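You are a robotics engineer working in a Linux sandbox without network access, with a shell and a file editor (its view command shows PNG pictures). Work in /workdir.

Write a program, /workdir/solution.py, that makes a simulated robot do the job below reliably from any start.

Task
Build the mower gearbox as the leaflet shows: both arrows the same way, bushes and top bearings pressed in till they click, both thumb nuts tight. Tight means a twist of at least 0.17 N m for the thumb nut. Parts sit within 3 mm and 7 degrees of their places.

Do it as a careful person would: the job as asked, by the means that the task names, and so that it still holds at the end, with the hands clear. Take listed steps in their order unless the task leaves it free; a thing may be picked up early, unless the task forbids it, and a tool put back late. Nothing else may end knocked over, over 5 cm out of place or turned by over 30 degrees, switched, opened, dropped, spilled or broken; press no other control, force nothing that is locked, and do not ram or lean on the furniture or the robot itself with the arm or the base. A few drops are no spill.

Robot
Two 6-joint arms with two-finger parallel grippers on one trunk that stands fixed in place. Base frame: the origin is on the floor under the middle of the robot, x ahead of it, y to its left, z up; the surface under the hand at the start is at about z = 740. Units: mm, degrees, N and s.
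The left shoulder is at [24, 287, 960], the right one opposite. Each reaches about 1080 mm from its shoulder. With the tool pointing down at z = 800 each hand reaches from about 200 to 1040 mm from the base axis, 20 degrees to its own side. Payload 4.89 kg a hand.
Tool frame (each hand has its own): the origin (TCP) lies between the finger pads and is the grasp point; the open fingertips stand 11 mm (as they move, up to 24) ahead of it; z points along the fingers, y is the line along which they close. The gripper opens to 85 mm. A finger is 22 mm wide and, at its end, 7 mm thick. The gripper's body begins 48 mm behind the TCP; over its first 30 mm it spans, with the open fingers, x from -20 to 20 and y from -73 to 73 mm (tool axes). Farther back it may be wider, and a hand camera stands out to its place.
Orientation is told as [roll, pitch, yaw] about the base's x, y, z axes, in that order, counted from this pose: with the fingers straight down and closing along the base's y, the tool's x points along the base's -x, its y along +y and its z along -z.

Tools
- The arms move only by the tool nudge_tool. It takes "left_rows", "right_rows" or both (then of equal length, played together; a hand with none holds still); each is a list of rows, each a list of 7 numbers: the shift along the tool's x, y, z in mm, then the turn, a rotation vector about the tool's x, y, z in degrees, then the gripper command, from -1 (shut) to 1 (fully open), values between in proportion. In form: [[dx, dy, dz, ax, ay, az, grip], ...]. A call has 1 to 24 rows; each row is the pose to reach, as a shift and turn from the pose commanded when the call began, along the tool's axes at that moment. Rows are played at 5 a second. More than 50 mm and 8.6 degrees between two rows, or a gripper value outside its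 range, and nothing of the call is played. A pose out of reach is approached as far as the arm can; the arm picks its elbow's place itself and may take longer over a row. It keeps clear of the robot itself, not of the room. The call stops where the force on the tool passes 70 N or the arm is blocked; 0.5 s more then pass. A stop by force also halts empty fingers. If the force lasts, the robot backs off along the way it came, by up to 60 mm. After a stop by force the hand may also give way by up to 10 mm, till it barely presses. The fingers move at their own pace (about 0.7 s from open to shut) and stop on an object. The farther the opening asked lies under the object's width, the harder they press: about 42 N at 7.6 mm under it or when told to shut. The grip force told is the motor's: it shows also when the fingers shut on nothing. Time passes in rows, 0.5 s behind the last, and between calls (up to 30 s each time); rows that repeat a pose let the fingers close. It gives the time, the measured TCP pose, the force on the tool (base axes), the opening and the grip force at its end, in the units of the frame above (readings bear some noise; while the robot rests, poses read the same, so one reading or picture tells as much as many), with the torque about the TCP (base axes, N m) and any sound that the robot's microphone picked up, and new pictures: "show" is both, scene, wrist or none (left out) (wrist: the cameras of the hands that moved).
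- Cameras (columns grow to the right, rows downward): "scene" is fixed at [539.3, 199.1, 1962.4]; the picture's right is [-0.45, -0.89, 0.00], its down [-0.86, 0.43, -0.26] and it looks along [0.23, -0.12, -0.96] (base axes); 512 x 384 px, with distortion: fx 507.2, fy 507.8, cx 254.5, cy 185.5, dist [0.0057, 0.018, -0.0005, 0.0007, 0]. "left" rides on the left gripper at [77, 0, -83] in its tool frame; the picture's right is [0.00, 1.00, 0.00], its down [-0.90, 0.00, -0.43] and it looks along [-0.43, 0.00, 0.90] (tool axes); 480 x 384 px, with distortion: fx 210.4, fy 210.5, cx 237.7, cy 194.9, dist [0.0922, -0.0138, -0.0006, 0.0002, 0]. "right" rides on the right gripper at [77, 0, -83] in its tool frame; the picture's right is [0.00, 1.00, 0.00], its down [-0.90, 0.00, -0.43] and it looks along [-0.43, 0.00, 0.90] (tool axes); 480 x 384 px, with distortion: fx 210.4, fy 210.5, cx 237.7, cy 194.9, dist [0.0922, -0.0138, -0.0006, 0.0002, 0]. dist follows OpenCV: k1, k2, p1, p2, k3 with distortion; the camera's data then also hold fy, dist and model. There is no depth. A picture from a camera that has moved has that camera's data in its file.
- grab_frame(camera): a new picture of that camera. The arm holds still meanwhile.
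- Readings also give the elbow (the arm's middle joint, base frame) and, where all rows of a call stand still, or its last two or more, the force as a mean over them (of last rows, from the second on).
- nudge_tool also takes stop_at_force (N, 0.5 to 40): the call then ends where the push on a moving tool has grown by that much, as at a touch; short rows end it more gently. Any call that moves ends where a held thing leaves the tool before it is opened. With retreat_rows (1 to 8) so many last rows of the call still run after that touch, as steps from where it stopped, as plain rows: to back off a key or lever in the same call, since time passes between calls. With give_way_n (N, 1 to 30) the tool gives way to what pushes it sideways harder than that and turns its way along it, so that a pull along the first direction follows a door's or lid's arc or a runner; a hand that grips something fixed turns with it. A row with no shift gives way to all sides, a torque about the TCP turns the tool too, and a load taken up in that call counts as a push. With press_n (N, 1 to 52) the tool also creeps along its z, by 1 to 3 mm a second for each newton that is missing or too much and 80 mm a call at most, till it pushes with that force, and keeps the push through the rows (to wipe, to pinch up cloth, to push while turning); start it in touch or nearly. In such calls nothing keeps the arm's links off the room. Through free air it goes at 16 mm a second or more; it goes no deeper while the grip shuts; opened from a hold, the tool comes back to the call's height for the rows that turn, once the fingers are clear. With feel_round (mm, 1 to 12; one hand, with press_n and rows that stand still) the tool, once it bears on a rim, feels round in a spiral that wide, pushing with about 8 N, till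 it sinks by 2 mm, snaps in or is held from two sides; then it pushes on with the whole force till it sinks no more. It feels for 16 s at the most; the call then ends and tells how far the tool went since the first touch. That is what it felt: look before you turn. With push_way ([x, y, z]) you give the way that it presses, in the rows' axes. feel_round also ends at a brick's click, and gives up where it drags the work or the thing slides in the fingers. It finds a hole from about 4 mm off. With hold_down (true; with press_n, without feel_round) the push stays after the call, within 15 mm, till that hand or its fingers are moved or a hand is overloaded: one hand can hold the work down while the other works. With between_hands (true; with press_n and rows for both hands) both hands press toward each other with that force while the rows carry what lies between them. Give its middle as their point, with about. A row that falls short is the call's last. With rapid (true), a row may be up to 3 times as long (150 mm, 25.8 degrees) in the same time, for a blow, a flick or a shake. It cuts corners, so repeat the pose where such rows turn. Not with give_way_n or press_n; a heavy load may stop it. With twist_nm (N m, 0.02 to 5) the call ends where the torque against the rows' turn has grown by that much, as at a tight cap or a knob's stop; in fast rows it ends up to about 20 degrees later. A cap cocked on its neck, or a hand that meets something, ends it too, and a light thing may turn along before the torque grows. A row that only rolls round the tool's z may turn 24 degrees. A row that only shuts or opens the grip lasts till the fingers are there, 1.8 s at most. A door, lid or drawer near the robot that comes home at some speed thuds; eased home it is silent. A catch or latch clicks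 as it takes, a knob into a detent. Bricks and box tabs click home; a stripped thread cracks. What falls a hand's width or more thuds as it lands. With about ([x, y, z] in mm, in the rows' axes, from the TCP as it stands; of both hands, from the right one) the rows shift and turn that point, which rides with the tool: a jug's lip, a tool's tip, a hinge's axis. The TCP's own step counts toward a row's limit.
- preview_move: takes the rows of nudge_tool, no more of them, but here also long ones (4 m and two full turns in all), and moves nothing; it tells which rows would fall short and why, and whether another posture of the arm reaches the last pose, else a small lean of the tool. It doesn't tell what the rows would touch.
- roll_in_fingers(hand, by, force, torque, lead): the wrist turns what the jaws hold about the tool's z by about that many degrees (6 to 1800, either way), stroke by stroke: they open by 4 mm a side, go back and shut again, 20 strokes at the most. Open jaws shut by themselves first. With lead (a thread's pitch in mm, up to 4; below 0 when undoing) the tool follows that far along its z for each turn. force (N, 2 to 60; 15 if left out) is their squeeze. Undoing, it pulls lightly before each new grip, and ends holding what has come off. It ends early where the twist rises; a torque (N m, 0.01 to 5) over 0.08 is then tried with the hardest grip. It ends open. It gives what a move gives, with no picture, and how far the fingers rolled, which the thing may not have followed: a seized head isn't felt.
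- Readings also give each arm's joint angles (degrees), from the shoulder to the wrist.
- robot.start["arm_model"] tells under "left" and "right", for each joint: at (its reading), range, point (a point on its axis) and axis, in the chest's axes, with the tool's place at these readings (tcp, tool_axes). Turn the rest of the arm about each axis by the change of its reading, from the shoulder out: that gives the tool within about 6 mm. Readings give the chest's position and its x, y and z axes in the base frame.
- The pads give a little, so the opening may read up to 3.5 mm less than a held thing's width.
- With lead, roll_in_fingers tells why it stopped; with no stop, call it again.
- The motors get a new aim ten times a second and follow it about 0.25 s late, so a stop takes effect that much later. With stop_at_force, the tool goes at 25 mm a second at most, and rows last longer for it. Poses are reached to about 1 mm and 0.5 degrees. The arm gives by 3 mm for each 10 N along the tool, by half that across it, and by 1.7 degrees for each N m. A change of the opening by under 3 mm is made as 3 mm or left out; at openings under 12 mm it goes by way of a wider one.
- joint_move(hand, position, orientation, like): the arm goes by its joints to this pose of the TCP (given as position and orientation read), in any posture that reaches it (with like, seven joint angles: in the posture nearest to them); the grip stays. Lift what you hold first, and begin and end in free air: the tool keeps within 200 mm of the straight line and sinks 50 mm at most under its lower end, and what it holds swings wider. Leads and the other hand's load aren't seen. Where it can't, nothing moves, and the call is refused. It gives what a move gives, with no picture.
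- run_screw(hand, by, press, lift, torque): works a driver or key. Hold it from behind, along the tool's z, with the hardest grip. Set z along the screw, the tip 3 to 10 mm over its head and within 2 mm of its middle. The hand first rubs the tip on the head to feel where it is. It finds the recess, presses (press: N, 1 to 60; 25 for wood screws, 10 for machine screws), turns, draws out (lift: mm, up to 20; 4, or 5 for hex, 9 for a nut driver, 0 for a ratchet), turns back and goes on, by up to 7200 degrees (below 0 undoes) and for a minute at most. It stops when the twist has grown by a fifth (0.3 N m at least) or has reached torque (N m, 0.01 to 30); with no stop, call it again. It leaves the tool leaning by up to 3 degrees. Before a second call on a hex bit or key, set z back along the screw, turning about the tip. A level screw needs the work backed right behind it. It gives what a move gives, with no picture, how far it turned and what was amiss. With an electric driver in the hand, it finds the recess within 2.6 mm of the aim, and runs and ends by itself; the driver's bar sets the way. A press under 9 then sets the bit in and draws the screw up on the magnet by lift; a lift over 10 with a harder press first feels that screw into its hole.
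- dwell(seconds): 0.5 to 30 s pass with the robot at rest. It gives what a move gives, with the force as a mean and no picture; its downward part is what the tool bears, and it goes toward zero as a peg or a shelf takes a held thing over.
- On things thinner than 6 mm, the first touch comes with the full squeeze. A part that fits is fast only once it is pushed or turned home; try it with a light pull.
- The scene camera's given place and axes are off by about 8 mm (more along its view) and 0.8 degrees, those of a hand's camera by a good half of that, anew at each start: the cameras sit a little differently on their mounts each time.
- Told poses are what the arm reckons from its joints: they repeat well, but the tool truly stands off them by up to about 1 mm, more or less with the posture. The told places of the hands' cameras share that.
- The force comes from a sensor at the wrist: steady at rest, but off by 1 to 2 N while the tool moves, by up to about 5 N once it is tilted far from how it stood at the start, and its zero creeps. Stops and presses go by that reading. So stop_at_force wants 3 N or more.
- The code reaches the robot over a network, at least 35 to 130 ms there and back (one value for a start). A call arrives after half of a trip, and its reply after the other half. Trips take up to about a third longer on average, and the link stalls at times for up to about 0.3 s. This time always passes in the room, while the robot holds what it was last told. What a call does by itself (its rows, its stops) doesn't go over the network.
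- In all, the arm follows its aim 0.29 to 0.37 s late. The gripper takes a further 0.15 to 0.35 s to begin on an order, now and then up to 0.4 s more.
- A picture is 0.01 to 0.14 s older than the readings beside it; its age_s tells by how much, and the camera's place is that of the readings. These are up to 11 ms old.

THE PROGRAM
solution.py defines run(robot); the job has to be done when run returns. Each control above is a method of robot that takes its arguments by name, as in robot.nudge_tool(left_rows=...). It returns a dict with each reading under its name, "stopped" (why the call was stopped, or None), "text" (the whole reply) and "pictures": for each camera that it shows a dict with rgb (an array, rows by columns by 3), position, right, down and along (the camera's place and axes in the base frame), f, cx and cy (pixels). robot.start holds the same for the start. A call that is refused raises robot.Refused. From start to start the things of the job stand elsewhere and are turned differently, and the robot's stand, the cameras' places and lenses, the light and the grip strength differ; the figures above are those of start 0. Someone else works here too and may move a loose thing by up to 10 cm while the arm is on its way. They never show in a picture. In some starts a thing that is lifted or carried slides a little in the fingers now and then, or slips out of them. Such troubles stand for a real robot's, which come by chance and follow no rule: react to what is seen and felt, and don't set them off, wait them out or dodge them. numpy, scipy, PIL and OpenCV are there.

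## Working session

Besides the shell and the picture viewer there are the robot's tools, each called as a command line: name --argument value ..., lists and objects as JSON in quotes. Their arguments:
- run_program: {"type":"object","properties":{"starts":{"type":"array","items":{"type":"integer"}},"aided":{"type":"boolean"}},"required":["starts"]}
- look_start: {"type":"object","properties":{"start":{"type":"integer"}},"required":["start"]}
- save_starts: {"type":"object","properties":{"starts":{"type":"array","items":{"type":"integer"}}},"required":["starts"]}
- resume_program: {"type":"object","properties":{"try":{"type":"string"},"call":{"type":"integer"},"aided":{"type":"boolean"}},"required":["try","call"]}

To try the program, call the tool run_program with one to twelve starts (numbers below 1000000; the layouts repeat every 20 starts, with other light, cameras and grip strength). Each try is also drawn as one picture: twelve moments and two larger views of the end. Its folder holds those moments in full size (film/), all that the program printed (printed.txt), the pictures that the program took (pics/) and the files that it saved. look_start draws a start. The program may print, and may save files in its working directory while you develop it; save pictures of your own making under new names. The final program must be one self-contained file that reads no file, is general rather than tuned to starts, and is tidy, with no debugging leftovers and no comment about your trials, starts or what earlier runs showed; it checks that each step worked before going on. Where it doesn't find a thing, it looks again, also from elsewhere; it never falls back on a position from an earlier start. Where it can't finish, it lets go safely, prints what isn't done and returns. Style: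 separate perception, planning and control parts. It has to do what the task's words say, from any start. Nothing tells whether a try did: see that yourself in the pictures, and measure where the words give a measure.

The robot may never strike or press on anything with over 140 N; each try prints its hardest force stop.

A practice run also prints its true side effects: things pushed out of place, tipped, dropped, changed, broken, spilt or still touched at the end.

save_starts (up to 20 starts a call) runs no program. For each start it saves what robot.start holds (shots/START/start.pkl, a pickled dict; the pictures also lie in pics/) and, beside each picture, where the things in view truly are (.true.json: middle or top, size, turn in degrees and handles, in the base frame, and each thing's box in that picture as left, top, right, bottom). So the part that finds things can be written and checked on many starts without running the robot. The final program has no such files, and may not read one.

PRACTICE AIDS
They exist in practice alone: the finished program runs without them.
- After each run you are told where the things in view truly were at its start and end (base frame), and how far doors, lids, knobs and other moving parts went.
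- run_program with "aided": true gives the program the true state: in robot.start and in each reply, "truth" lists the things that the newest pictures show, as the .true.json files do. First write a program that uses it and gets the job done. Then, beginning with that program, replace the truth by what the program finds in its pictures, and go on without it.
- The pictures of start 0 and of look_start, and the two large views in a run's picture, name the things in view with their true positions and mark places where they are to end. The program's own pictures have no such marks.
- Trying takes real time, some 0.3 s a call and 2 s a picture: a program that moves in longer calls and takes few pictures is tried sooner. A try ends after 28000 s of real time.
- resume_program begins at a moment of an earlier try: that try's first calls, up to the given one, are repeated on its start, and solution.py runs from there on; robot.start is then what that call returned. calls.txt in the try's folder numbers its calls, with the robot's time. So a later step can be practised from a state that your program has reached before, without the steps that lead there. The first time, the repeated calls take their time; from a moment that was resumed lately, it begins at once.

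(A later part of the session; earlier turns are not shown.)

run_program --starts '[0,1,2,3,4,5]' --aided true

```text
start 0: the program ran to its end; ended at 4292 s after 1777 calls; force stops 0; side effects: none; picture: runs/029_start0/film.png
truly, at the start (base frame, mm): gearbox base middle [877.0, -93.0, 783.0], turned 3.0 degrees; long shaft middle [873.0, 214.0, 793.0], turned -61.0 degrees; short shaft middle [893.0, 179.0, 783.0], turned -61.0 degrees; short shaft middle [912.0, 144.0, 783.0], turned -61.0 degrees; gear spacer middle [620.0, 157.0, 746.0], turned -111.0 degrees; large gear middle [759.0, 596.0, 752.0], turned -103.0 degrees; double gear middle [717.0, 454.0, 756.0], turned 126.0 degrees; small gear middle [634.0, 340.0, 750.0], turned 124.0 degrees; gearbox cover middle [918.0, -306.0, 768.0], turned 166.0 degrees; hollow dowel middle [719.0, 308.0, 751.0], turned -96.0 degrees; hollow dowel middle [979.0, 263.0, 751.0], turned -133.0 degrees; belt pulley middle [744.0, -326.0, 751.0], turned -168.0 degrees; bronze bush middle [916.0, 6.0, 749.0], turned -116.0 degrees; bronze bush middle [645.0, 90.0, 749.0], turned 92.0 degrees; bronze bush middle [741.0, 119.0, 749.0], turned 80.0 degrees; top bearing middle [736.0, -237.0, 748.0], turned 147.0 degrees
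truly, at the end (base frame, mm): gearbox base middle [746.0, -12.0, 783.0], turned 3.0 degrees; gearbox cover middle [745.0, -11.0, 786.0], turned 3.0 degrees; belt pulley middle [696.0, -14.0, 835.0], turned 19.0 degrees; top bearing middle [782.0, -10.0, 815.0], turned -71.0 degrees; top bearing middle [739.0, -12.0, 815.0], turned -106.0 degrees; thumb nut middle [654.0, -16.0, 821.0], turned -135.0 degrees; thumb nut middle [838.0, -7.0, 821.0], turned 123.0 degrees
base: the thumb nut has slipped out of the fingers
bush: the bush has slipped out of the fingers
bush: the bush has slipped out of the fingers
dowel: the dowel has slipped out of the fingers
short shaft: the short shaft has slipped out of the fingers
spacer: the spacer has slipped out of the fingers
spacer: the spacer is not where it was
double gear: the double gear has slipped out of the fingers
double gear: there is no way to take the double gear
double gear: there is no way to take the double gear
double gear: the fingers met something on their way down
double gear: the fingers met something on their way down
double gear: there is no way to take the double gear
double gear: the fingers met something on their way down
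double gear: the fingers met something on their way down
double gear: the fingers met something on their way down
double gear: the fingers met something on their way down
double gear: the fingers met something on their way down
small gear: the small gear has slipped out of the fingers
thumb nut: the thumb nut has slipped out of the fingers
top bearing: the top bearing has slipped out of the fingers
top bearing: the top bearing has slipped out of the fingers
The gearbox is built.
clock 4292.1 cpu 874

start 1: the program ran to its end; ended at 2464 s after 1122 calls; force stops 0; side effects: none; picture: runs/029_start1/film.png
truly, at the start (base frame, mm): gearbox base middle [816.0, -38.0, 783.0], turned -87.0 degrees; long shaft middle [1012.0, 208.0, 793.0], turned -68.0 degrees; short shaft middle [1027.0, 171.0, 783.0], turned -68.0 degrees; short shaft middle [1042.0, 134.0, 783.0], turned -68.0 degrees; gear spacer middle [911.0, 318.0, 746.0], turned -6.0 degrees; large gear middle [688.0, 194.0, 752.0], turned -9.0 degrees; double gear middle [778.0, 267.0, 756.0], turned -11.0 degrees; small gear middle [816.0, 193.0, 750.0], turned 176.0 degrees; gearbox cover middle [812.0, -407.0, 768.0], turned 66.0 degrees; hollow dowel middle [998.0, -23.0, 751.0], turned -93.0 degrees; hollow dowel middle [706.0, -75.0, 751.0], turned 30.0 degrees; belt pulley middle [852.0, -239.0, 751.0], turned -13.0 degrees; bronze bush middle [846.0, 257.0, 749.0], turned -21.0 degrees; bronze bush middle [899.0, 49.0, 749.0], turned -100.0 degrees; bronze bush middle [698.0, 26.0, 749.0], turned 49.0 degrees; top bearing middle [703.0, -114.0, 748.0], turned 18.0 degrees
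truly, at the end (base frame, mm): gearbox base middle [777.0, -2.0, 783.0], turned -88.0 degrees; long shaft middle [775.0, 47.0, 794.0], turned 43.0 degrees; short shaft middle [777.0, 4.0, 784.0], turned -84.0 degrees; short shaft middle [1056.0, -186.0, 745.0], turned -21.0 degrees; gear spacer middle [911.0, 318.0, 746.0], turned -6.0 degrees; large gear middle [688.0, 194.0, 752.0], turned -9.0 degrees; double gear middle [778.0, 267.0, 756.0], turned -11.0 degrees; small gear middle [816.0, 194.0, 750.0], turned 176.0 degrees; gearbox cover middle [812.0, -407.0, 768.0], turned 66.0 degrees; hollow dowel middle [781.0, -94.0, 758.0], turned -173.0 degrees; belt pulley middle [852.0, -239.0, 751.0], turned -13.0 degrees; bronze bush middle [777.0, 4.0, 757.0], turned -23.0 degrees; bronze bush middle [778.0, -39.0, 757.0], turned -95.0 degrees; bronze bush middle [775.0, 47.0, 757.0], turned 31.0 degrees; top bearing middle [693.0, -127.0, 748.0], turned 12.0 degrees; top bearing middle [645.0, -193.0, 748.0], turned 71.0 degrees
bush: the bush has slipped out of the fingers
dowel: the dowel has slipped out of the fingers
dowel: the dowel has slipped out of the fingers
long shaft: the long shaft has slipped out of the fingers
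short shaft: the short shaft has slipped out of the fingers
short shaft: the short shaft is not where it was
short shaft: the short shaft has slipped out of the fingers
short shaft: the fingers did not find the short shaft
short shaft: there is no way to take the short shaft
short shaft: there is no way to take the short shaft
short shaft: there is no way to take the short shaft
short shaft: there is no way to take the short shaft
short shaft: there is no way to take the short shaft
short shaft: there is no way to take the short shaft
short shaft: there is no way to take the short shaft
short shaft: there is no way to take the short shaft
short shaft: there is no way to take the short shaft
SKIPPED short shaft it went wrong too often
Stopped: it went wrong too often. Not done: short shaft, spacer, large gear, double gear, small gear, cover, thumb nut, thumb nut, top bearing, top bearing, top bearing, pulley, check of the bearings.
clock 2464.0 cpu 728

start 2: the program ran to its end; ended at 3863 s after 1769 calls; force stops 0; side effects: none; picture: runs/029_start2/film.png
truly, at the start (base frame, mm): gearbox base middle [932.0, -42.0, 783.0], turned 62.0 degrees; long shaft middle [930.0, 230.0, 793.0], turned -97.0 degrees; short shaft middle [925.0, 190.0, 783.0], turned -97.0 degrees; short shaft middle [920.0, 151.0, 783.0], turned -97.0 degrees; gear spacer middle [860.0, 245.0, 746.0], turned -55.0 degrees; large gear middle [689.0, 237.0, 752.0], turned 73.0 degrees; double gear middle [1046.0, 270.0, 756.0], turned -92.0 degrees; small gear middle [801.0, 184.0, 750.0], turned -154.0 degrees; gearbox cover middle [949.0, -367.0, 768.0], turned -67.0 degrees; hollow dowel middle [637.0, 117.0, 751.0], turned -95.0 degrees; hollow dowel middle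 [794.0, -22.0, 751.0], turned 149.0 degrees; belt pulley middle [738.0, -460.0, 751.0], turned 23.0 degrees; bronze bush middle [806.0, 262.0, 749.0], turned 129.0 degrees; bronze bush middle [794.0, 400.0, 749.0], turned 129.0 degrees; bronze bush middle [768.0, 326.0, 749.0], turned 63.0 degrees; top bearing middle [783.0, 74.0, 748.0], turned 149.0 degrees
truly, at the end (base frame, mm): gearbox base middle [789.0, -58.0, 783.0], turned 59.0 degrees; large gear middle [808.0, -26.0, 778.0], turned -120.0 degrees; small gear middle [763.0, -99.0, 788.0], turned 23.0 degrees; gearbox cover middle [789.0, -57.0, 786.0], turned 58.0 degrees; hollow dowel middle [805.0, -32.0, 834.0], turned -14.0 degrees; hollow dowel middle [837.0, 21.0, 758.0], turned -86.0 degrees; belt pulley middle [765.0, -99.0, 835.0], turned 22.0 degrees; top bearing middle [786.0, -62.0, 815.0], turned -59.0 degrees; top bearing middle [809.0, -26.0, 815.0], turned -158.0 degrees; thumb nut middle [836.0, 21.0, 821.0], turned 165.0 degrees; thumb nut middle [741.0, -137.0, 821.0], turned 157.0 degrees
bush: the bush has slipped out of the fingers
bush: the bush has slipped out of the fingers
dowel: the dowel has slipped out of the fingers
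dowel: the fingers did not find the dowel
dowel: the fingers did not find the dowel
dowel: the fingers did not find the dowel
SKIPPED dowel the dowel cannot be found
dowel: the dowel has slipped out of the fingers
short shaft: the short shaft has slipped out of the fingers
spacer: the spacer has slipped out of the fingers
large gear: the large gear has slipped out of the fingers
double gear: the double gear has slipped out of the fingers
double gear: the fingers did not find the double gear
small gear: the small gear has slipped out of the fingers
thumb nut: the thumb nut has slipped out of the fingers
top bearing: the top bearing is not where it was
The gearbox is built.
clock 3862.5 cpu 545

start 3: the program ran to its end; ended at 3122 s after 1381 calls; force stops 0; side effects: none; picture: runs/029_start3/film.png
truly, at the start (base frame, mm): gearbox base middle [844.0, -40.0, 783.0], turned -95.0 degrees; long shaft middle [941.0, 252.0, 793.0], turned -95.0 degrees; short shaft middle [938.0, 212.0, 783.0], turned -95.0 degrees; short shaft middle [934.0, 172.0, 783.0], turned -95.0 degrees; gear spacer middle [895.0, 331.0, 746.0], turned 146.0 degrees; large gear middle [687.0, 43.0, 752.0], turned -5.0 degrees; double gear middle [747.0, 241.0, 756.0], turned -25.0 degrees; small gear middle [843.0, 311.0, 750.0], turned 65.0 degrees; gearbox cover middle [927.0, -311.0, 768.0], turned -90.0 degrees; hollow dowel middle [750.0, 41.0, 751.0], turned -47.0 degrees; hollow dowel middle [873.0, 236.0, 751.0], turned 37.0 degrees; belt pulley middle [715.0, -130.0, 751.0], turned 5.0 degrees; bronze bush middle [817.0, 179.0, 749.0], turned 97.0 degrees; bronze bush middle [941.0, 19.0, 749.0], turned 13.0 degrees; bronze bush middle [668.0, -62.0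, 749.0], turned 175.0 degrees; top bearing middle [725.0, -362.0, 748.0], turned -62.0 degrees
truly, at the end (base frame, mm): gearbox base middle [773.0, -22.0, 783.0], turned -95.0 degrees; long shaft middle [777.0, 27.0, 794.0], turned -109.0 degrees; short shaft middle [773.0, -16.0, 784.0], turned 57.0 degrees; gearbox cover middle [773.0, -22.0, 786.0], turned -95.0 degrees; belt pulley middle [778.0, 26.0, 835.0], turned 4.0 degrees; top bearing middle [770.0, -59.0, 815.0], turned 88.0 degrees; top bearing middle [774.0, -16.0, 815.0], turned -178.0 degrees; top bearing middle [777.0, 27.0, 815.0], turned 107.0 degrees; thumb nut middle [765.0, -114.0, 821.0], turned -105.0 degrees; thumb nut middle [780.0, 70.0, 821.0], turned -179.0 degrees
base: the fingers did not find the pulley
bush: the bush has slipped out of the fingers
bush: the bush has slipped out of the fingers
dowel: the dowel has slipped out of the fingers
dowel: the dowel has slipped out of the fingers
long shaft: the long shaft has slipped out of the fingers
short shaft: the short shaft has slipped out of the fingers
short shaft: the short shaft has slipped out of the fingers
large gear: the large gear has slipped out of the fingers
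double gear: the double gear has slipped out of the fingers
small gear: the small gear has slipped out of the fingers
thumb nut: the thumb nut has slipped out of the fingers
top bearing: the top bearing has slipped out of the fingers
top bearing: the top bearing has slipped out of the fingers
The gearbox is built.
clock 3122.3 cpu 539

start 4: the program ran to its end; ended at 4418 s after 1852 calls; force stops 0; side effects: gb shaft1 on the floor; picture: runs/029_start4/film.png
truly, at the start (base frame, mm): gearbox base middle [898.0, -29.0, 783.0], turned -123.0 degrees; long shaft middle [895.0, 229.0, 793.0], turned -80.0 degrees; short shaft middle [902.0, 190.0, 783.0], turned -80.0 degrees; short shaft middle [909.0, 151.0, 783.0], turned -80.0 degrees; gear spacer middle [739.0, 326.0, 746.0], turned 49.0 degrees; large gear middle [718.0, -8.0, 752.0], turned -106.0 degrees; double gear middle [773.0, 248.0, 756.0], turned -157.0 degrees; small gear middle [817.0, 341.0, 750.0], turned 176.0 degrees; gearbox cover middle [867.0, -327.0, 768.0], turned -1.0 degrees; hollow dowel middle [610.0, 67.0, 751.0], turned 111.0 degrees; hollow dowel middle [933.0, 286.0, 751.0], turned -121.0 degrees; belt pulley middle [719.0, -416.0, 751.0], turned -100.0 degrees; bronze bush middle [991.0, 310.0, 749.0], turned 129.0 degrees; bronze bush middle [741.0, 446.0, 749.0], turned 53.0 degrees; bronze bush middle [665.0, 75.0, 749.0], turned -54.0 degrees; top bearing middle [654.0, -401.0, 748.0], turned 104.0 degrees
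truly, at the end (base frame, mm): gearbox base middle [785.0, -61.0, 783.0], turned -124.0 degrees; long shaft middle [812.0, -21.0, 794.0], turned -174.0 degrees; short shaft middle [444.0, -35.0, 5.0], turned 143.0 degrees; short shaft middle [788.0, -56.0, 784.0], turned -95.0 degrees; gear spacer middle [739.0, 326.0, 746.0], turned 49.0 degrees; large gear middle [706.0, 150.0, 752.0], turned -101.0 degrees; double gear middle [773.0, 248.0, 756.0], turned -157.0 degrees; small gear middle [817.0, 341.0, 750.0], turned 176.0 degrees; gearbox cover middle [867.0, -327.0, 768.0], turned -1.0 degrees; hollow dowel middle [733.0, -137.0, 758.0], turned 6.0 degrees; belt pulley middle [752.0, -498.0, 751.0], turned -101.0 degrees; bronze bush middle [764.0, -92.0, 757.0], turned -53.0 degrees; bronze bush middle [788.0, -56.0, 757.0], turned 113.0 degrees; bronze bush middle [812.0, -21.0, 757.0], turned 93.0 degrees; top bearing middle [654.0, -401.0, 748.0], turned 104.0 degrees; top bearing middle [801.0, -197.0, 748.0], turned 112.0 degrees
base: the large gear has slipped out of the fingers
bush: the bush is not where it was
bush: something stands in the way of the bush
bush: the bush has slipped out of the fingers
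dowel: the dowel has slipped out of the fingers
long shaft: the long shaft has slipped out of the fingers
short shaft: the short shaft has slipped out of the fingers
short shaft: there is no way to take the short shaft
short shaft: there is no way to take the short shaft
short shaft: there is no way to take the short shaft
short shaft: there is no way to take the short shaft
short shaft: the fingers did not find the short shaft
short shaft: there is no way to take the short shaft
short shaft: there is no way to take the short shaft
short shaft: there is no way to take the short shaft
short shaft: there is no way to take the short shaft
short shaft: the fingers did not find the short shaft
short shaft: there is no way to take the short shaft
SKIPPED short shaft it went wrong too often
Stopped: it went wrong too often. Not done: short shaft, spacer, large gear, double gear, small gear, cover, thumb nut, thumb nut, top bearing, top bearing, top bearing, pulley, check of the bearings.
clock 4418.1 cpu 1882

start 5: the program ran to its end; ended at 3405 s after 1456 calls; force stops 0; side effects: none; picture: runs/029_start5/film.png
truly, at the start (base frame, mm): gearbox base middle [814.0, -8.0, 783.0], turned 179.0 degrees; long shaft middle [920.0, 190.0, 793.0], turned -90.0 degrees; short shaft middle [920.0, 150.0, 783.0], turned -90.0 degrees; short shaft middle [920.0, 110.0, 783.0], turned -90.0 degrees; gear spacer middle [995.0, 64.0, 746.0], turned -126.0 degrees; large gear middle [973.0, 314.0, 752.0], turned -176.0 degrees; double gear middle [721.0, 319.0, 756.0], turned 128.0 degrees; small gear middle [1007.0, 164.0, 750.0], turned 40.0 degrees; gearbox cover middle [828.0, -316.0, 768.0], turned 92.0 degrees; hollow dowel middle [859.0,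 -106.0, 751.0], turned -15.0 degrees; hollow dowel middle [907.0, -196.0, 751.0], turned 40.0 degrees; belt pulley middle [746.0, -539.0, 751.0], turned 74.0 degrees; bronze bush middle [677.0, -245.0, 749.0], turned 150.0 degrees; bronze bush middle [894.0, 274.0, 749.0], turned 79.0 degrees; bronze bush middle [744.0, 96.0, 749.0], turned 70.0 degrees; top bearing middle [929.0, -255.0, 748.0], turned -19.0 degrees
truly, at the end (base frame, mm): gearbox base middle [751.0, 3.0, 783.0], turned 179.0 degrees; small gear middle [800.0, 3.0, 788.0], turned 86.0 degrees; gearbox cover middle [751.0, 3.0, 786.0], turned 180.0 degrees; belt pulley middle [799.0, 2.0, 835.0], turned 84.0 degrees; top bearing middle [714.0, 4.0, 815.0], turned -8.0 degrees; top bearing middle [757.0, 3.0, 815.0], turned -13.0 degrees; thumb nut middle [843.0, 2.0, 821.0], turned 48.0 degrees; thumb nut middle [659.0, 4.0, 821.0], turned -13.0 degrees
bush: the bush has slipped out of the fingers
bush: the fingers did not find the bush
bush: the fingers did not find the bush
dowel: the dowel has slipped out of the fingers
long shaft: the long shaft has slipped out of the fingers
short shaft: something stands in the way of the short shaft
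short shaft: the short shaft has slipped out of the fingers
short shaft: the short shaft has slipped out of the fingers
spacer: the spacer has slipped out of the fingers
large gear: the large gear has slipped out of the fingers
double gear: the double gear has slipped out of the fingers
small gear: the small gear has slipped out of the fingers
thumb nut: the thumb nut has slipped out of the fingers
thumb nut: the thumb nut does not go into its place
thumb nut: the thumb nut does not go into its place
thumb nut: the thumb nut does not go into its place
thumb nut: the thumb nut has slipped out of the fingers
thumb nut: the thumb nut does not go into its place
thumb nut: the thumb nut has slipped out of the fingers
top bearing: the top bearing has slipped out of the fingers
top bearing: the top bearing has slipped out of the fingers
pulley: the pulley has slipped out of the fingers
The gearbox is built.
clock 3405.3 cpu 572
```

```bash
cd /workdir; cat src/16_strays.py src/22_scene.py
```

```text
# ----------------------------------------------------------------------------------------------
# Perception: parts that have been dropped or moved
# ----------------------------------------------------------------------------------------------

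TINTS = {'steel': (-0.45, 0.89), 'bronze': (0.73, -0.68), 'brass': (0.0, -1.0)}


class Change:
    """What is new in a picture, against an earlier one from the same pose."""

    def __init__(self, before, after):
        pixels = np.indices(after.rgb.shape[1::-1]).T
        same = before.project(after.on_level(pixels, BENCH_Z + DECK_TOP)).reshape(pixels.shape)
        old, new = (cv2.GaussianBlur(tones, (0, 0), 1.0) for tones in (before.sample(before.tones(), same), after.tones()))
        new -= np.median(new - old, (0, 1))
        beyond = np.maximum(new - cv2.dilate(old, None), cv2.erode(old, None) - new).max(2)
        self.view, self.news = after, np.clip(beyond / 0.06 - 0.5, 0, 1) * before.clear(same) * (after.mask > 0)

    def at(self, points, blur=0.5):
        return self.view.sample(cv2.GaussianBlur(self.news, (0, 0), blur), self.view.project(points))

    def favours(self, part, unseen):
        """From -0.4 where a part's silhouette is as it was before, to 0.6 where all of it is new."""
        points = np.concatenate([Outline.circle((0, 0, z), 0.7 * radius, count=10).points for bottom, top, radius in part.kind.tiers
                                 for z in np.linspace(bottom + 1, top - 1, 6)]) @ part.axes.T + part.origin
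        return np.where(self.view.sees(points), self.at(points) - 0.4, unseen).mean()


class Ground:
    """Where a stray part can be: on the bench or on what stands there, or upright in one of its perches."""

    def __init__(self, base, supports, leaflet, perches, others, disproved, change):
        self.base, self.leaflet, self.perches, self.others, self.disproved, self.change = base, leaflet, perches, others, disproved, change
        self.studs = np.array([base.point(along) for along in STUDS])
        supports = supports[np.linalg.norm(supports[:, None, :2] - self.studs[:, :2], axis=2).min(1) > 4.5]
        self.heights, self.tree = np.r_[supports[:, 2], BENCH_Z], cKDTree(supports[:, :2])

    def under(self, points):
        nearest = self.tree.query(points[:, :2], 8, distance_upper_bound=5.0)[1]
        return np.c_[points[:, :2], self.heights[nearest].max(1)]

    def gap(self, point):
        return self.tree.query(point[:2])[0]

    def off_limits(self, point):
        """Whether a place is at the leaflet or beyond what the arms reach."""
        return point[0] > 1100 or abs(point[1]) > 760 or np.linalg.norm((self.leaflet - point)[:, :2], axis=1).min(initial=99) < 15

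    def free(self, part):
        at_stud = part.kind not in (DOWEL, NUT) and min(apart(part.foot, stud) for stud in self.studs) < 9
        level = [1, 1, part.kind not in SHAFTS or part.tilt != 0]
        return not (at_stud or self.off_limits(part.foot)) and all(np.linalg.norm((part.middle - other.middle) * level) > 9 for other in self.others)

    def rate(self, sighting):
        """How far a sighting can be trusted. Steel hardly stands out on the gearbox, so there it counts whether it is new."""
        part = sighting.part
        on_base = beside(part.foot, self.base, BASE_HALF) < 8
        like_flange = on_base and beside(part.foot, self.base, COVER_HALF) > 0 and abs(part.tilt - 90) < 8
        novelty = self.change.favours(part, -0.25 * like_flange) if self.change and on_base else -0.25 * like_flange
        like_stain = max(0.35 - sighting.agreement, 0)
        missed = sum(alike(part, other) for other in self.disproved)
        return sighting.score + novelty - 2 * like_stain - 0.12 * missed - 0.5 * (not self.free(part))


def alike(a, b):
    agreement = a.axes[:, 2] @ b.axes[:, 2]
    return a.kind is b.kind and np.linalg.norm(a.foot - b.foot) < 6 and (abs(agreement) if a.kind.alike_both_ways else agreement) > 0.8


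def tint(metal, hues):
    """How far colours are off the wood's, towards a metal's: from about 0 to 1."""
    return np.clip(hues @ np.float32(TINTS[metal]) / 0.35, -0.3, 1)


@lru_cache(maxsize=8)
def picture_tint(view, metal):
    return tint(metal, view.hues(np.indices(view.rgb.shape[1::-1]).T).astype(np.float32))


@lru_cache
def tinted_tiers(kind, standing):
    """The rims of the tiers that show a part's colour. The side of a standing shaft only mirrors the wood."""
    tiers = ((kind.height - 3, kind.height, kind.radius),) if standing and kind in SHAFTS else kind.cores + kind.walls
    return np.array([np.concatenate([Outline.circle((0, 0, z), radius, count=20).points for z in (bottom, top)]) for bottom, top, radius in tiers])


def stands_out(view, part, shifts):
    """For each shift of a part, how well its silhouette matches a patch of its colour in the picture (up to 1)."""
    rims = tinted_tiers(part.kind, part.tilt == 0) @ part.axes.T + part.origin
    hulls, middle = view.project(rims), rims.mean((0, 1))
    margin = 2 + round(4 * view.focus[0] / np.linalg.norm(middle - view.eye))
    corner = np.floor(np.min(hulls, (0, 1))) - margin
    size = np.ceil(np.max(hulls, (0, 1)) - corner).astype(int) + margin + 1
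    cover = np.zeros(size[::-1] * 3, np.uint8)
    for hull in hulls:
        cv2.fillConvexPoly(cover, cv2.convexHull(np.round(3 * (hull - corner) + 1).astype(np.int32)), 255)
    cover = cv2.GaussianBlur(cv2.resize(cover, size, interpolation=cv2.INTER_AREA), (0, 0), 1.0)
    cells = np.argwhere(cv2.distanceTransform((cover < 128).view(np.uint8), cv2.DIST_L2, 3).T < margin)
    cells = cells[view.clear(cells + corner)][::1 + len(cells) * len(shifts) // 100000]
    inside = cover.T[tuple(cells.T)] / 255
    if (inside > 0.5).sum() < 8:
        return np.zeros(len(shifts))
    pixels = cells + corner + (view.project(middle + shifts) - view.project(middle))[:, None]
    tints = view.sample(picture_tint(view, part.kind.metal), pixels)
    return tints @ (inside - inside.mean()) / len(inside) / np.sqrt((inside.var() + 1e-6) * (tints.var(1) + 0.02))


def weigh(views, part, shifts, blur):
    """The shift of a part that suits the pictures best, by its edges and its silhouette alike."""
    edges, extent = 0.0, 1
    for view in views:
        outline = part.outline(view.eye)
        edges += match(view, outline, shifts, blur)
        extent += max(view.sees(outline.points).sum(), 0.75 * len(outline.points))
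    scores = edges / extent + np.mean([stands_out(view, part, shifts) for view in views], 0)
    return Sighting(replace(part, foot=part.foot + shifts[scores.argmax()]), edges[scores.argmax()] / extent, scores.max(), extent)


def rough_sightings(views, kind, tile, ground):
    """For each way that a part can lie on a square of places, where it suits the pictures. The best come first."""
    middle, feet = tile.mean(0), ground.under(tile)
    reach, step = np.ptp(tile[:, 0]), min(20.0, 600.0 / kind.height)
    sightings = [weigh(views, part, level_grid(1, 1.0), 1.5) for part in ground.perches if apart(part.foot, middle) < reach]
    for tilt in kind.rests:
        propped = kind in SHAFTS and tilt % 90
        if not propped or ground.gap(middle) < kind.height / 2 + reach / 2:
            yaws = np.arange(0, 180 if kind.alike_both_ways and tilt == 90 else 360, step) if tilt % 180 else [0.0]
            sightings += [weigh(views, Part(kind, middle, yaw, tilt), (tile if propped else feet) - middle, 1.5) for yaw in yaws]
    return sorted((sighting for sighting in sightings if ground.free(sighting.part)), key=lambda sighting: -sighting.score)


def settle(views, part, ground):
    """Brings a part's place, and its tilt unless it stands, to where they suit the pictures best."""
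    kind = part.kind
    angle = 60 / (kind.height + kind.radius)
    for step in (2.0, 1.0, 1.0, 0.5):
        turns, rises = ([(0, 0), (2, 0), (-2, 0), (0, 1), (0, -1)], (-0.5, 0, 0.5)) if part.tilt % 180 else ([(0, 0)], (0,))
        trials = [Part(kind, part.middle - kind.depth(part.tilt + tilt) * UP, part.yaw + yaw, part.tilt + tilt) for yaw, tilt in np.multiply(turns, angle * step)]
        shifts = np.concatenate([level_grid(step, step / 2) + rise * step * UP for rise in rises])
        best = max((weigh(views, trial, shifts, 0.8) for trial in trials), key=lambda sighting: sighting.score)
        part = best.part
    part.foot[2] = max(part.foot[2], BENCH_Z)
    best.score = ground.rate(best) - 0.3 * (len(views) < 2)
    return best


def spaced(spots, distance, count):
    """The first of the spots that keep this distance from each other."""
    chosen = []
    for spot in spots:
        if len(chosen) < count and all(apart(spot, other) > distance for other in chosen):
            chosen.append(spot)
    return chosen


def likely_spots(views, kind, ground):
    """Places where the pictures show a speck of a part's colour, or something new."""
    level, spacing = min(kind.radius, kind.height / 2), 8 + kind.radius / 2
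    specks = Chart(views, partial(tint, kind.metal), BENCH_Z + level, 7 + 2 * int(kind.radius / 3)).peaks(300, 0.4 + kind.radius / 12)
    specks = [speck for speck in specks if not ground.off_limits(speck) and all(apart(speck, other.foot) > other.kind.radius for other in ground.others)]
    on_base = [speck for speck in specks if beside(speck, ground.base, BASE_HALF) == 0]
    on_bench = [speck for speck in specks if beside(speck, ground.base, BASE_HALF) > 0]
    if ground.change:
        spots = ground.under(ground.base.point(BODY_MIDDLE) + level_grid(180, 4))
        news = ground.change.at(spots + level * UP, 2.5)
        on_base = spaced(spots[np.argsort(-news)[:np.sum(news > 0.25)]], spacing, 7) + on_base
    return spaced(on_bench, spacing, 12) + spaced(on_base, spacing, 9)


def find_strays(views, kind, last, ground):
    """Searches pictures for a part that was last known to be at a place. Gives the likeliest sightings first."""
    tiles = [np.r_[spot[:2], BENCH_Z] + level_grid(6 + max(kind.radius, kind.height / 2) / 2, 2.0) for spot in likely_spots(views, kind, ground)]
    tiles += [np.r_[last[:2], BENCH_Z] + shift + level_grid(18, 2.0) for shift in level_grid(36, 36)]
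    sightings, found = [], []
    for tile in tiles:
        if near := views_on(views, tile.mean(0) + 10 * UP, 4):
            sightings += [settle(near, rough.part, ground) for rough in rough_sightings(near, kind, tile, ground)[:1]]
    for sighting in sorted(sightings, key=lambda sighting: 0.0005 * min(apart(sighting.part.foot, last), 400) - sighting.score):
        if sighting.score > 0.6 and all(apart(sighting.part.foot, other.part.foot) > 10 for other in found):
            found.append(sighting)
    return found


def examine(views, guess, ground):
    """Tells from close pictures how a part lies near a guess.

    Of two ways to lie that fit about equally, the one that explains more edges wins, or else standing upright.
    """
    kind, views, chosen = guess.kind, views_on(views, guess.middle, 4), []
    if not views:
        return Sighting(guess, 0.0, 0.0)
    for rough in rough_sightings(views, kind, np.r_[guess.foot[:2], BENCH_Z] + level_grid(9, 1.5), ground):
        rivals = [part for part in chosen if part.tilt == rough.part.tilt]
        if len(rivals) < 2 and not any(alike(rough.part, part) for part in rivals):
            chosen.append(rough.part)
    sightings = [settle(views, part, ground) for part in chosen + [guess]]
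    most, steadiness = max(sighting.extent for sighting in sightings), 0.1 if kind.cores else 0.03
    return max(sightings, key=lambda each: each.score + (each.agreement - 0.3) * (each.extent / most - 1) + steadiness * (each.part.tilt == 0))
def line(start, goal, step, turn=8.0):
    """Evenly spaced poses from just after start up to goal."""
    shift, swing, lean = goal.position - start.position, goal.yaw - start.yaw, goal.tilt - start.tilt
    count = int(np.ceil(max(np.linalg.norm(shift) / step, np.hypot(swing, lean) / turn, 1e-6)))
    return [Pose(start.position + shift * t, start.yaw + swing * t, start.tilt + lean * t) for t in np.arange(1, count + 1) / count]


def prism(half, corner, top, bottom=0.0):
    """Points on the top and the walls of an upright block with rounded corners."""
    half = np.array(half, float)
    grid = np.stack(np.meshgrid(*(np.linspace(-h, h, int(h / 3) + 2) for h in half), indexing='ij'), -1)
    core = np.clip(grid, corner - half, half - corner)
    grid = core + (grid - core) * corner / np.maximum(np.linalg.norm(grid - core, axis=-1, keepdims=True), corner)
    rim = np.concatenate([grid[0], grid[-1], grid[1:-1, 0], grid[1:-1, -1]])
    layers = [np.insert(grid.reshape(-1, 2), 2, top, 1)] + [np.insert(rim, 2, z, 1) for z in np.arange(top - 7, bottom, -7)]
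    return np.concatenate(layers)


def column(radius, top, bottom=0.0):
    return prism((radius, radius), radius, top, bottom)


def part_points(part):
    kind = part.kind
    if part.tilt % 180 == 0 or kind in RINGS:
        points = np.concatenate([column(radius, top, bottom) for bottom, top, radius in kind.tiers])
    else:
        points = np.arange(0, kind.height + 1, 4)[:, None, None] * UP + column(kind.radius, 0)
    return points.reshape(-1, 3) @ part.axes.T + part.origin


BODY = BODY_MIDDLE * heading(0)
STUD_POINTS = np.concatenate([column(4, STUD_TOP) + along * heading(0) for along in STUDS])
BASE_POINTS = np.r_[prism(BASE_HALF, 12, FLANGE_TOP) + BODY, prism(COVER_HALF, 25, DECK_TOP, FLANGE_TOP) + BODY, STUD_POINTS]
COVER_POINTS = np.r_[prism(COVER_HALF, 25, COVER_SHOULDER), prism((106, 21), 14, COVER_TOP, COVER_SHOULDER)] + BODY
RACK_POINTS = prism(RACK_HALF, 1, RACK_TOP)


@dataclass
class Scene:
    """What is known of the bench: where things stand and how far the gearbox is built."""
    base: Frame = None
    cover: Frame = None           # as long as it is loose
    rack: Frame = None
    leaflet: tuple = None
    loose: list = field(default_factory=list)
    filled: list = field(default_factory=list)
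    covered: bool = False
    doubted: list = field(default_factory=list)    # BASE, COVER and parts, where they have to be found again
    felt: list = field(default_factory=list)       # places where the hand has met something unseen
    suspected: list = field(default_factory=list)  # the places where a part that is searched for may be
    disproved: list = field(default_factory=list)  # parts that the fingers did not find as they had been seen

    def gearbox_outline(self, eye):
        return gearbox_outline(eye, self.filled, self.covered)

    def in_seat(self, seat):
        return Part(seat.kind, self.base.point(seat.along, 0, seat.height))

    def parts(self, *left_out):
        return [part for part in self.loose if part not in left_out] + [self.in_seat(seat) for seat in self.filled]

    def astray(self, part):
        """Whether a loose part has fallen over, or is on the gearbox, where it may be cocked or in the way."""
        return bool(part.tilt) or beside(part.foot, self.base, BASE_HALF) < 2

    def leaflet_points(self):
        if not self.leaflet:
            return np.zeros((0, 3))
        right, left = self.leaflet
        along = (left - right) / apart(left, right)
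        edge = right + np.arange(-20, apart(left, right) + 20, 10)[:, None] * along
        return np.concatenate([edge + z * (UP + 0.42 * np.cross(along, UP)) for z in np.arange(0, 270, 12)])

    def obstacles(self, *left_out):
        """Points on everything that the hand must not hit."""
        points = [self.leaflet_points()] + [part_points(part) for part in self.parts(*left_out) + self.suspected]
        points += [column(2, place[2] - BENCH_Z) + np.r_[place[:2], BENCH_Z] for place in self.felt]
        if self.rack:
            points.append(self.rack.world(RACK_POINTS))
        if self.base and BASE not in left_out:
            points.append(self.base.world(np.r_[BASE_POINTS, COVER_POINTS + DECK_TOP * UP] if self.covered else BASE_POINTS))
        if self.cover and COVER not in left_out:
            points.append(self.cover.world(COVER_POINTS))
        return np.concatenate(points)

    def ground(self, part, change=None):
        """Where this part can have got to."""
        points = replace(self, loose=[], suspected=[], leaflet=None, felt=[], filled=[seat for seat in self.filled if seat.kind not in SHAFTS]).obstacles()
        perches = [Part(part.kind, self.base.point(seat.along, 0, height)) for seat in SEATS if seat.kind is part.kind and seat not in self.filled
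                   for height in np.arange(seat.height, seat.height + 13, 2.0)]
        if self.rack and part.kind in SHAFTS:
            perches += [Part(part.kind, self.rack.point(x, 0, RACK_FLOOR)) for x in RACK_HOLES]
        return Ground(self.base, points, self.leaflet_points(), perches, self.parts(part), self.disproved, change)

    def move_rack(self, rack):
        for part in self.loose:
            if part.kind in SHAFTS and not part.tilt and min(apart(part.foot, self.rack.point(x)) for x in RACK_HOLES) < 8:
                part.foot = rack.world(self.rack.local(part.foot))
        self.rack = rack

    def missing(self, kinds=RINGS):
        """One entry for each part that is neither built in nor known to be on the bench."""
        return [kind for kind in kinds for _ in range(kind.count - sum(thing.kind is kind for thing in self.loose + self.filled))]

    def news(self, places):
        """Those of the places seen where no part is known to stand."""
        bodies = [(frame, half) for frame, half in ((self.base, BASE_HALF), (self.cover, COVER_HALF)) if frame]
        return [place for place in places if all(beside(place[0].part.foot, *body) > 3 for body in bodies)
                and all(apart(place[0].part.foot, part.foot) > 10 for part in self.loose)]

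    def add_missing(self, places):
        self.loose += [sighting.part for sighting in identify(self.news(places), self.missing())]

    def note_moved(self, places):
        """Takes in parts that a picture shows in a new place and no longer in their old one."""
        unseen = [part for part in self.loose if all(apart(place[0].part.foot, part.foot) > 10 for place in places)]
        for best, *_ in self.news(places):
            near = [part for part in unseen if part.kind is best.part.kind and not part.tilt and apart(part.foot, best.part.foot) < 115]
            if near and best.agreement > 0.6:
                part = min(near, key=lambda part: apart(part.foot, best.part.foot))
                unseen.remove(part)
                part.foot = best.part.foot

    def disprove(self, part):
        self.doubted.append(part)
        self.disproved.append(replace(part))

    def lose(self, kind, place, yaw=0.0):
        """Notes that a thing has left the hand or its seat there, so that it is looked for."""
        place = np.r_[place[:2], BENCH_Z]
        if kind is COVER:
            self.cover = Frame(place - BODY_MIDDLE * heading(yaw), yaw)
            self.doubted.append(COVER)
        else:
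            self.loose.append(Part(kind, place))
            self.doubted.append(self.loose[-1])


@dataclass(frozen=True)
class Hold:
    """How a thing sits in the hand."""
    kind: Shape
    width: float
    middle: np.ndarray    # the thing's middle in the tool's frame
    tilt: float           # the tool's tilt where the thing is taken or set down
    lean: float = 0.0     # the thing's own tilt there
    slack: float = 4.5    # how much narrower it may turn out to be
    play: float = 8.0     # the gap between it and each open finger

    @property
    def opening(self):
        return min(self.width + 2 * self.play, FULL_OPENING)

    @property
    def tips(self):
        """How high the fingertips' lowest corner is over the thing's foot."""
        cos, sin, _ = heading(self.tilt)
        x, _, z = self.middle
        return self.kind.depth(self.lean) + x * sin - PAD_HALF * abs(sin) - (fingertip_lead(self.width) - z) * cos

    @property
    def hover(self):
        """The rise that brings the fingertips well over the thing."""
        return self.kind.top(self.lean) - self.tips + 13

    @property
    def box(self):
        half = np.array([COVER_HALF[0] if self.kind is COVER else self.kind.radius, self.kind.radius, self.kind.height / 2])
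        return np.array([np.c_[-half, half]])

    def pose(self, foot, yaw):
        turned = Pose(foot + self.kind.depth(self.lean) * UP, yaw, self.tilt)
        return turned.moved(-turned.axes @ self.middle)

    def turned(self, angle):
        return replace(self, tilt=self.tilt - angle, lean=self.lean - angle)

    def slid(self, along):
        """The hold that lies so much farther towards the thing's top."""
        return replace(self, middle=self.middle - along * attitude(0.0, self.lean)[:, 2] @ Pose(UP, 0.0, self.tilt).axes)


def upright_hold(kind, tilt, height=None):
    """The hold on a standing thing. A leaning finger is set so that its lowest corner ends at the height."""
    aside = np.clip(tilt / 4, -5, 5)
    tips = (height or kind.grip_height) + (PAD_HALF - abs(aside)) * abs(heading(tilt)[1])
    middle = np.array([aside, 0, fingertip_lead(2 * kind.tiers[-1][2])]) + Pose(UP, 0.0, tilt).axes[2] * (kind.height / 2 - tips)
    return Hold(kind, 2 * kind.tiers[-1][2], middle, tilt)


@lru_cache(maxsize=None)
def turning_hold(kind, tilt, lean, turn):
    """The hold across a fallen part's widest tier that grips most of it, even if the part lies a little off.

    The fingertips stay clear of the floor; a part that is only laid on its side may then drop by a few mm.
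    Gives None if there is no such hold.
    """
    bottom, top, radius = max(kind.tiers, key=lambda tier: tier[2])
    lead = fingertip_lead(2 * radius)
    middles = level_grid(30, 0.5)[:, [0, 2, 1]] + (lead - 10) * UP
    holds = Hold(kind, 2 * radius, middles.T, tilt, lean)
    before, after = holds.tips, holds.turned(turn).tips
    clear = (before > 0.7) & (after > (-0.5 if lean == turn else -6))
    middles, before, after = middles[clear], before[clear], after[clear]
    to_tool, gripped = Pose(UP, 0.0, tilt).axes, []
    line = (np.linspace(bottom + 0.5, top - 0.5, 40) - kind.height / 2)[:, None] * attitude(0.0, lean)[:, 2]
    for off in (-1.2, 1.2):
        x, _, z = (middles + ((line + off * heading(0)) @ to_tool)[:, None]).T
        gripped.append((top - bottom - 1) * ((np.abs(x) < PAD_HALF) & (z < lead) & (z > lead - PAD_LENGTH)).mean(1))
    gripped = np.min(gripped, 0)
    scores = np.minimum(gripped, 12) + 0.2 * (np.minimum(before, 4) + np.minimum(after, 3)) - 0.03 * np.linalg.norm(middles - (lead - 8) * UP, axis=1)
    scores[gripped < 3.5] = -np.inf
    return replace(holds, middle=middles[scores.argmax()]) if np.isfinite(scores).any() else None


def gap_to_boxes(points, boxes):
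    out = np.maximum(np.maximum(boxes[:, :, 0] - points[:, None], points[:, None] - boxes[:, :, 1]), 0)
    return np.sqrt((out * out).sum(2).min(initial=1e6))


def room(reach, poses, opening, obstacles, hold=None, least=-1.0, floor=BENCH_Z):
    """How near the wrist, the hand and its load come to the obstacles and the floor. The count ends once that is under least."""
    hand, gap = np.array([box for each in np.atleast_1d(opening) for box in hand_boxes(each)]), 40.0
    for pose in poses:
        solids = [(hand, pose.position, pose.axes)]
        if hold:
            solids.append((hold.box, pose.position + pose.axes @ hold.middle, attitude(pose.yaw, pose.tilt - hold.tilt + hold.lean)))
        for boxes, place, axes in solids:
            lowest = place[2] + (boxes * axes[2][:, None]).min(2).sum(1).min()
            near = obstacles[obstacles[:, 2] > lowest - gap]
            near = near[np.abs(near[:, :2] - place[:2]).max(1) < 200]
            gap = min(gap, lowest - floor, gap_to_boxes((near - place) @ axes, boxes))
        joints = reach.wrist(pose)
        joints = np.r_[joints, (joints[1:] + joints[:-1]) / 2]
        near = obstacles[obstacles[:, 2] > joints[:, 2].min() - WRIST_RADIUS - gap]
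        gap = min(gap, np.linalg.norm(near[:, None] - joints, axis=2).min(initial=1e3) - WRIST_RADIUS, joints[:, 2].min() - WRIST_RADIUS - BENCH_Z)
        if gap < least:
            break
    return gap


def room_to_descend(reach, hold, foot, yaw, obstacles):
    """The room for the open hand on its way straight down to a thing; below 0 if the arm does not reach it so."""
    pose = hold.pose(foot, yaw)
    if not (reach.holds(pose) and reach.holds(pose.raised(max(hold.hover, 34)))):
        return -1.0
    higher = obstacles[obstacles[:, 2] > foot[2] + hold.tips - 0.8]
    return room(reach, [pose.raised(rise) for rise in (0, 12, 25, 40, 60)], hold.opening, higher, least=3, floor=0)
```

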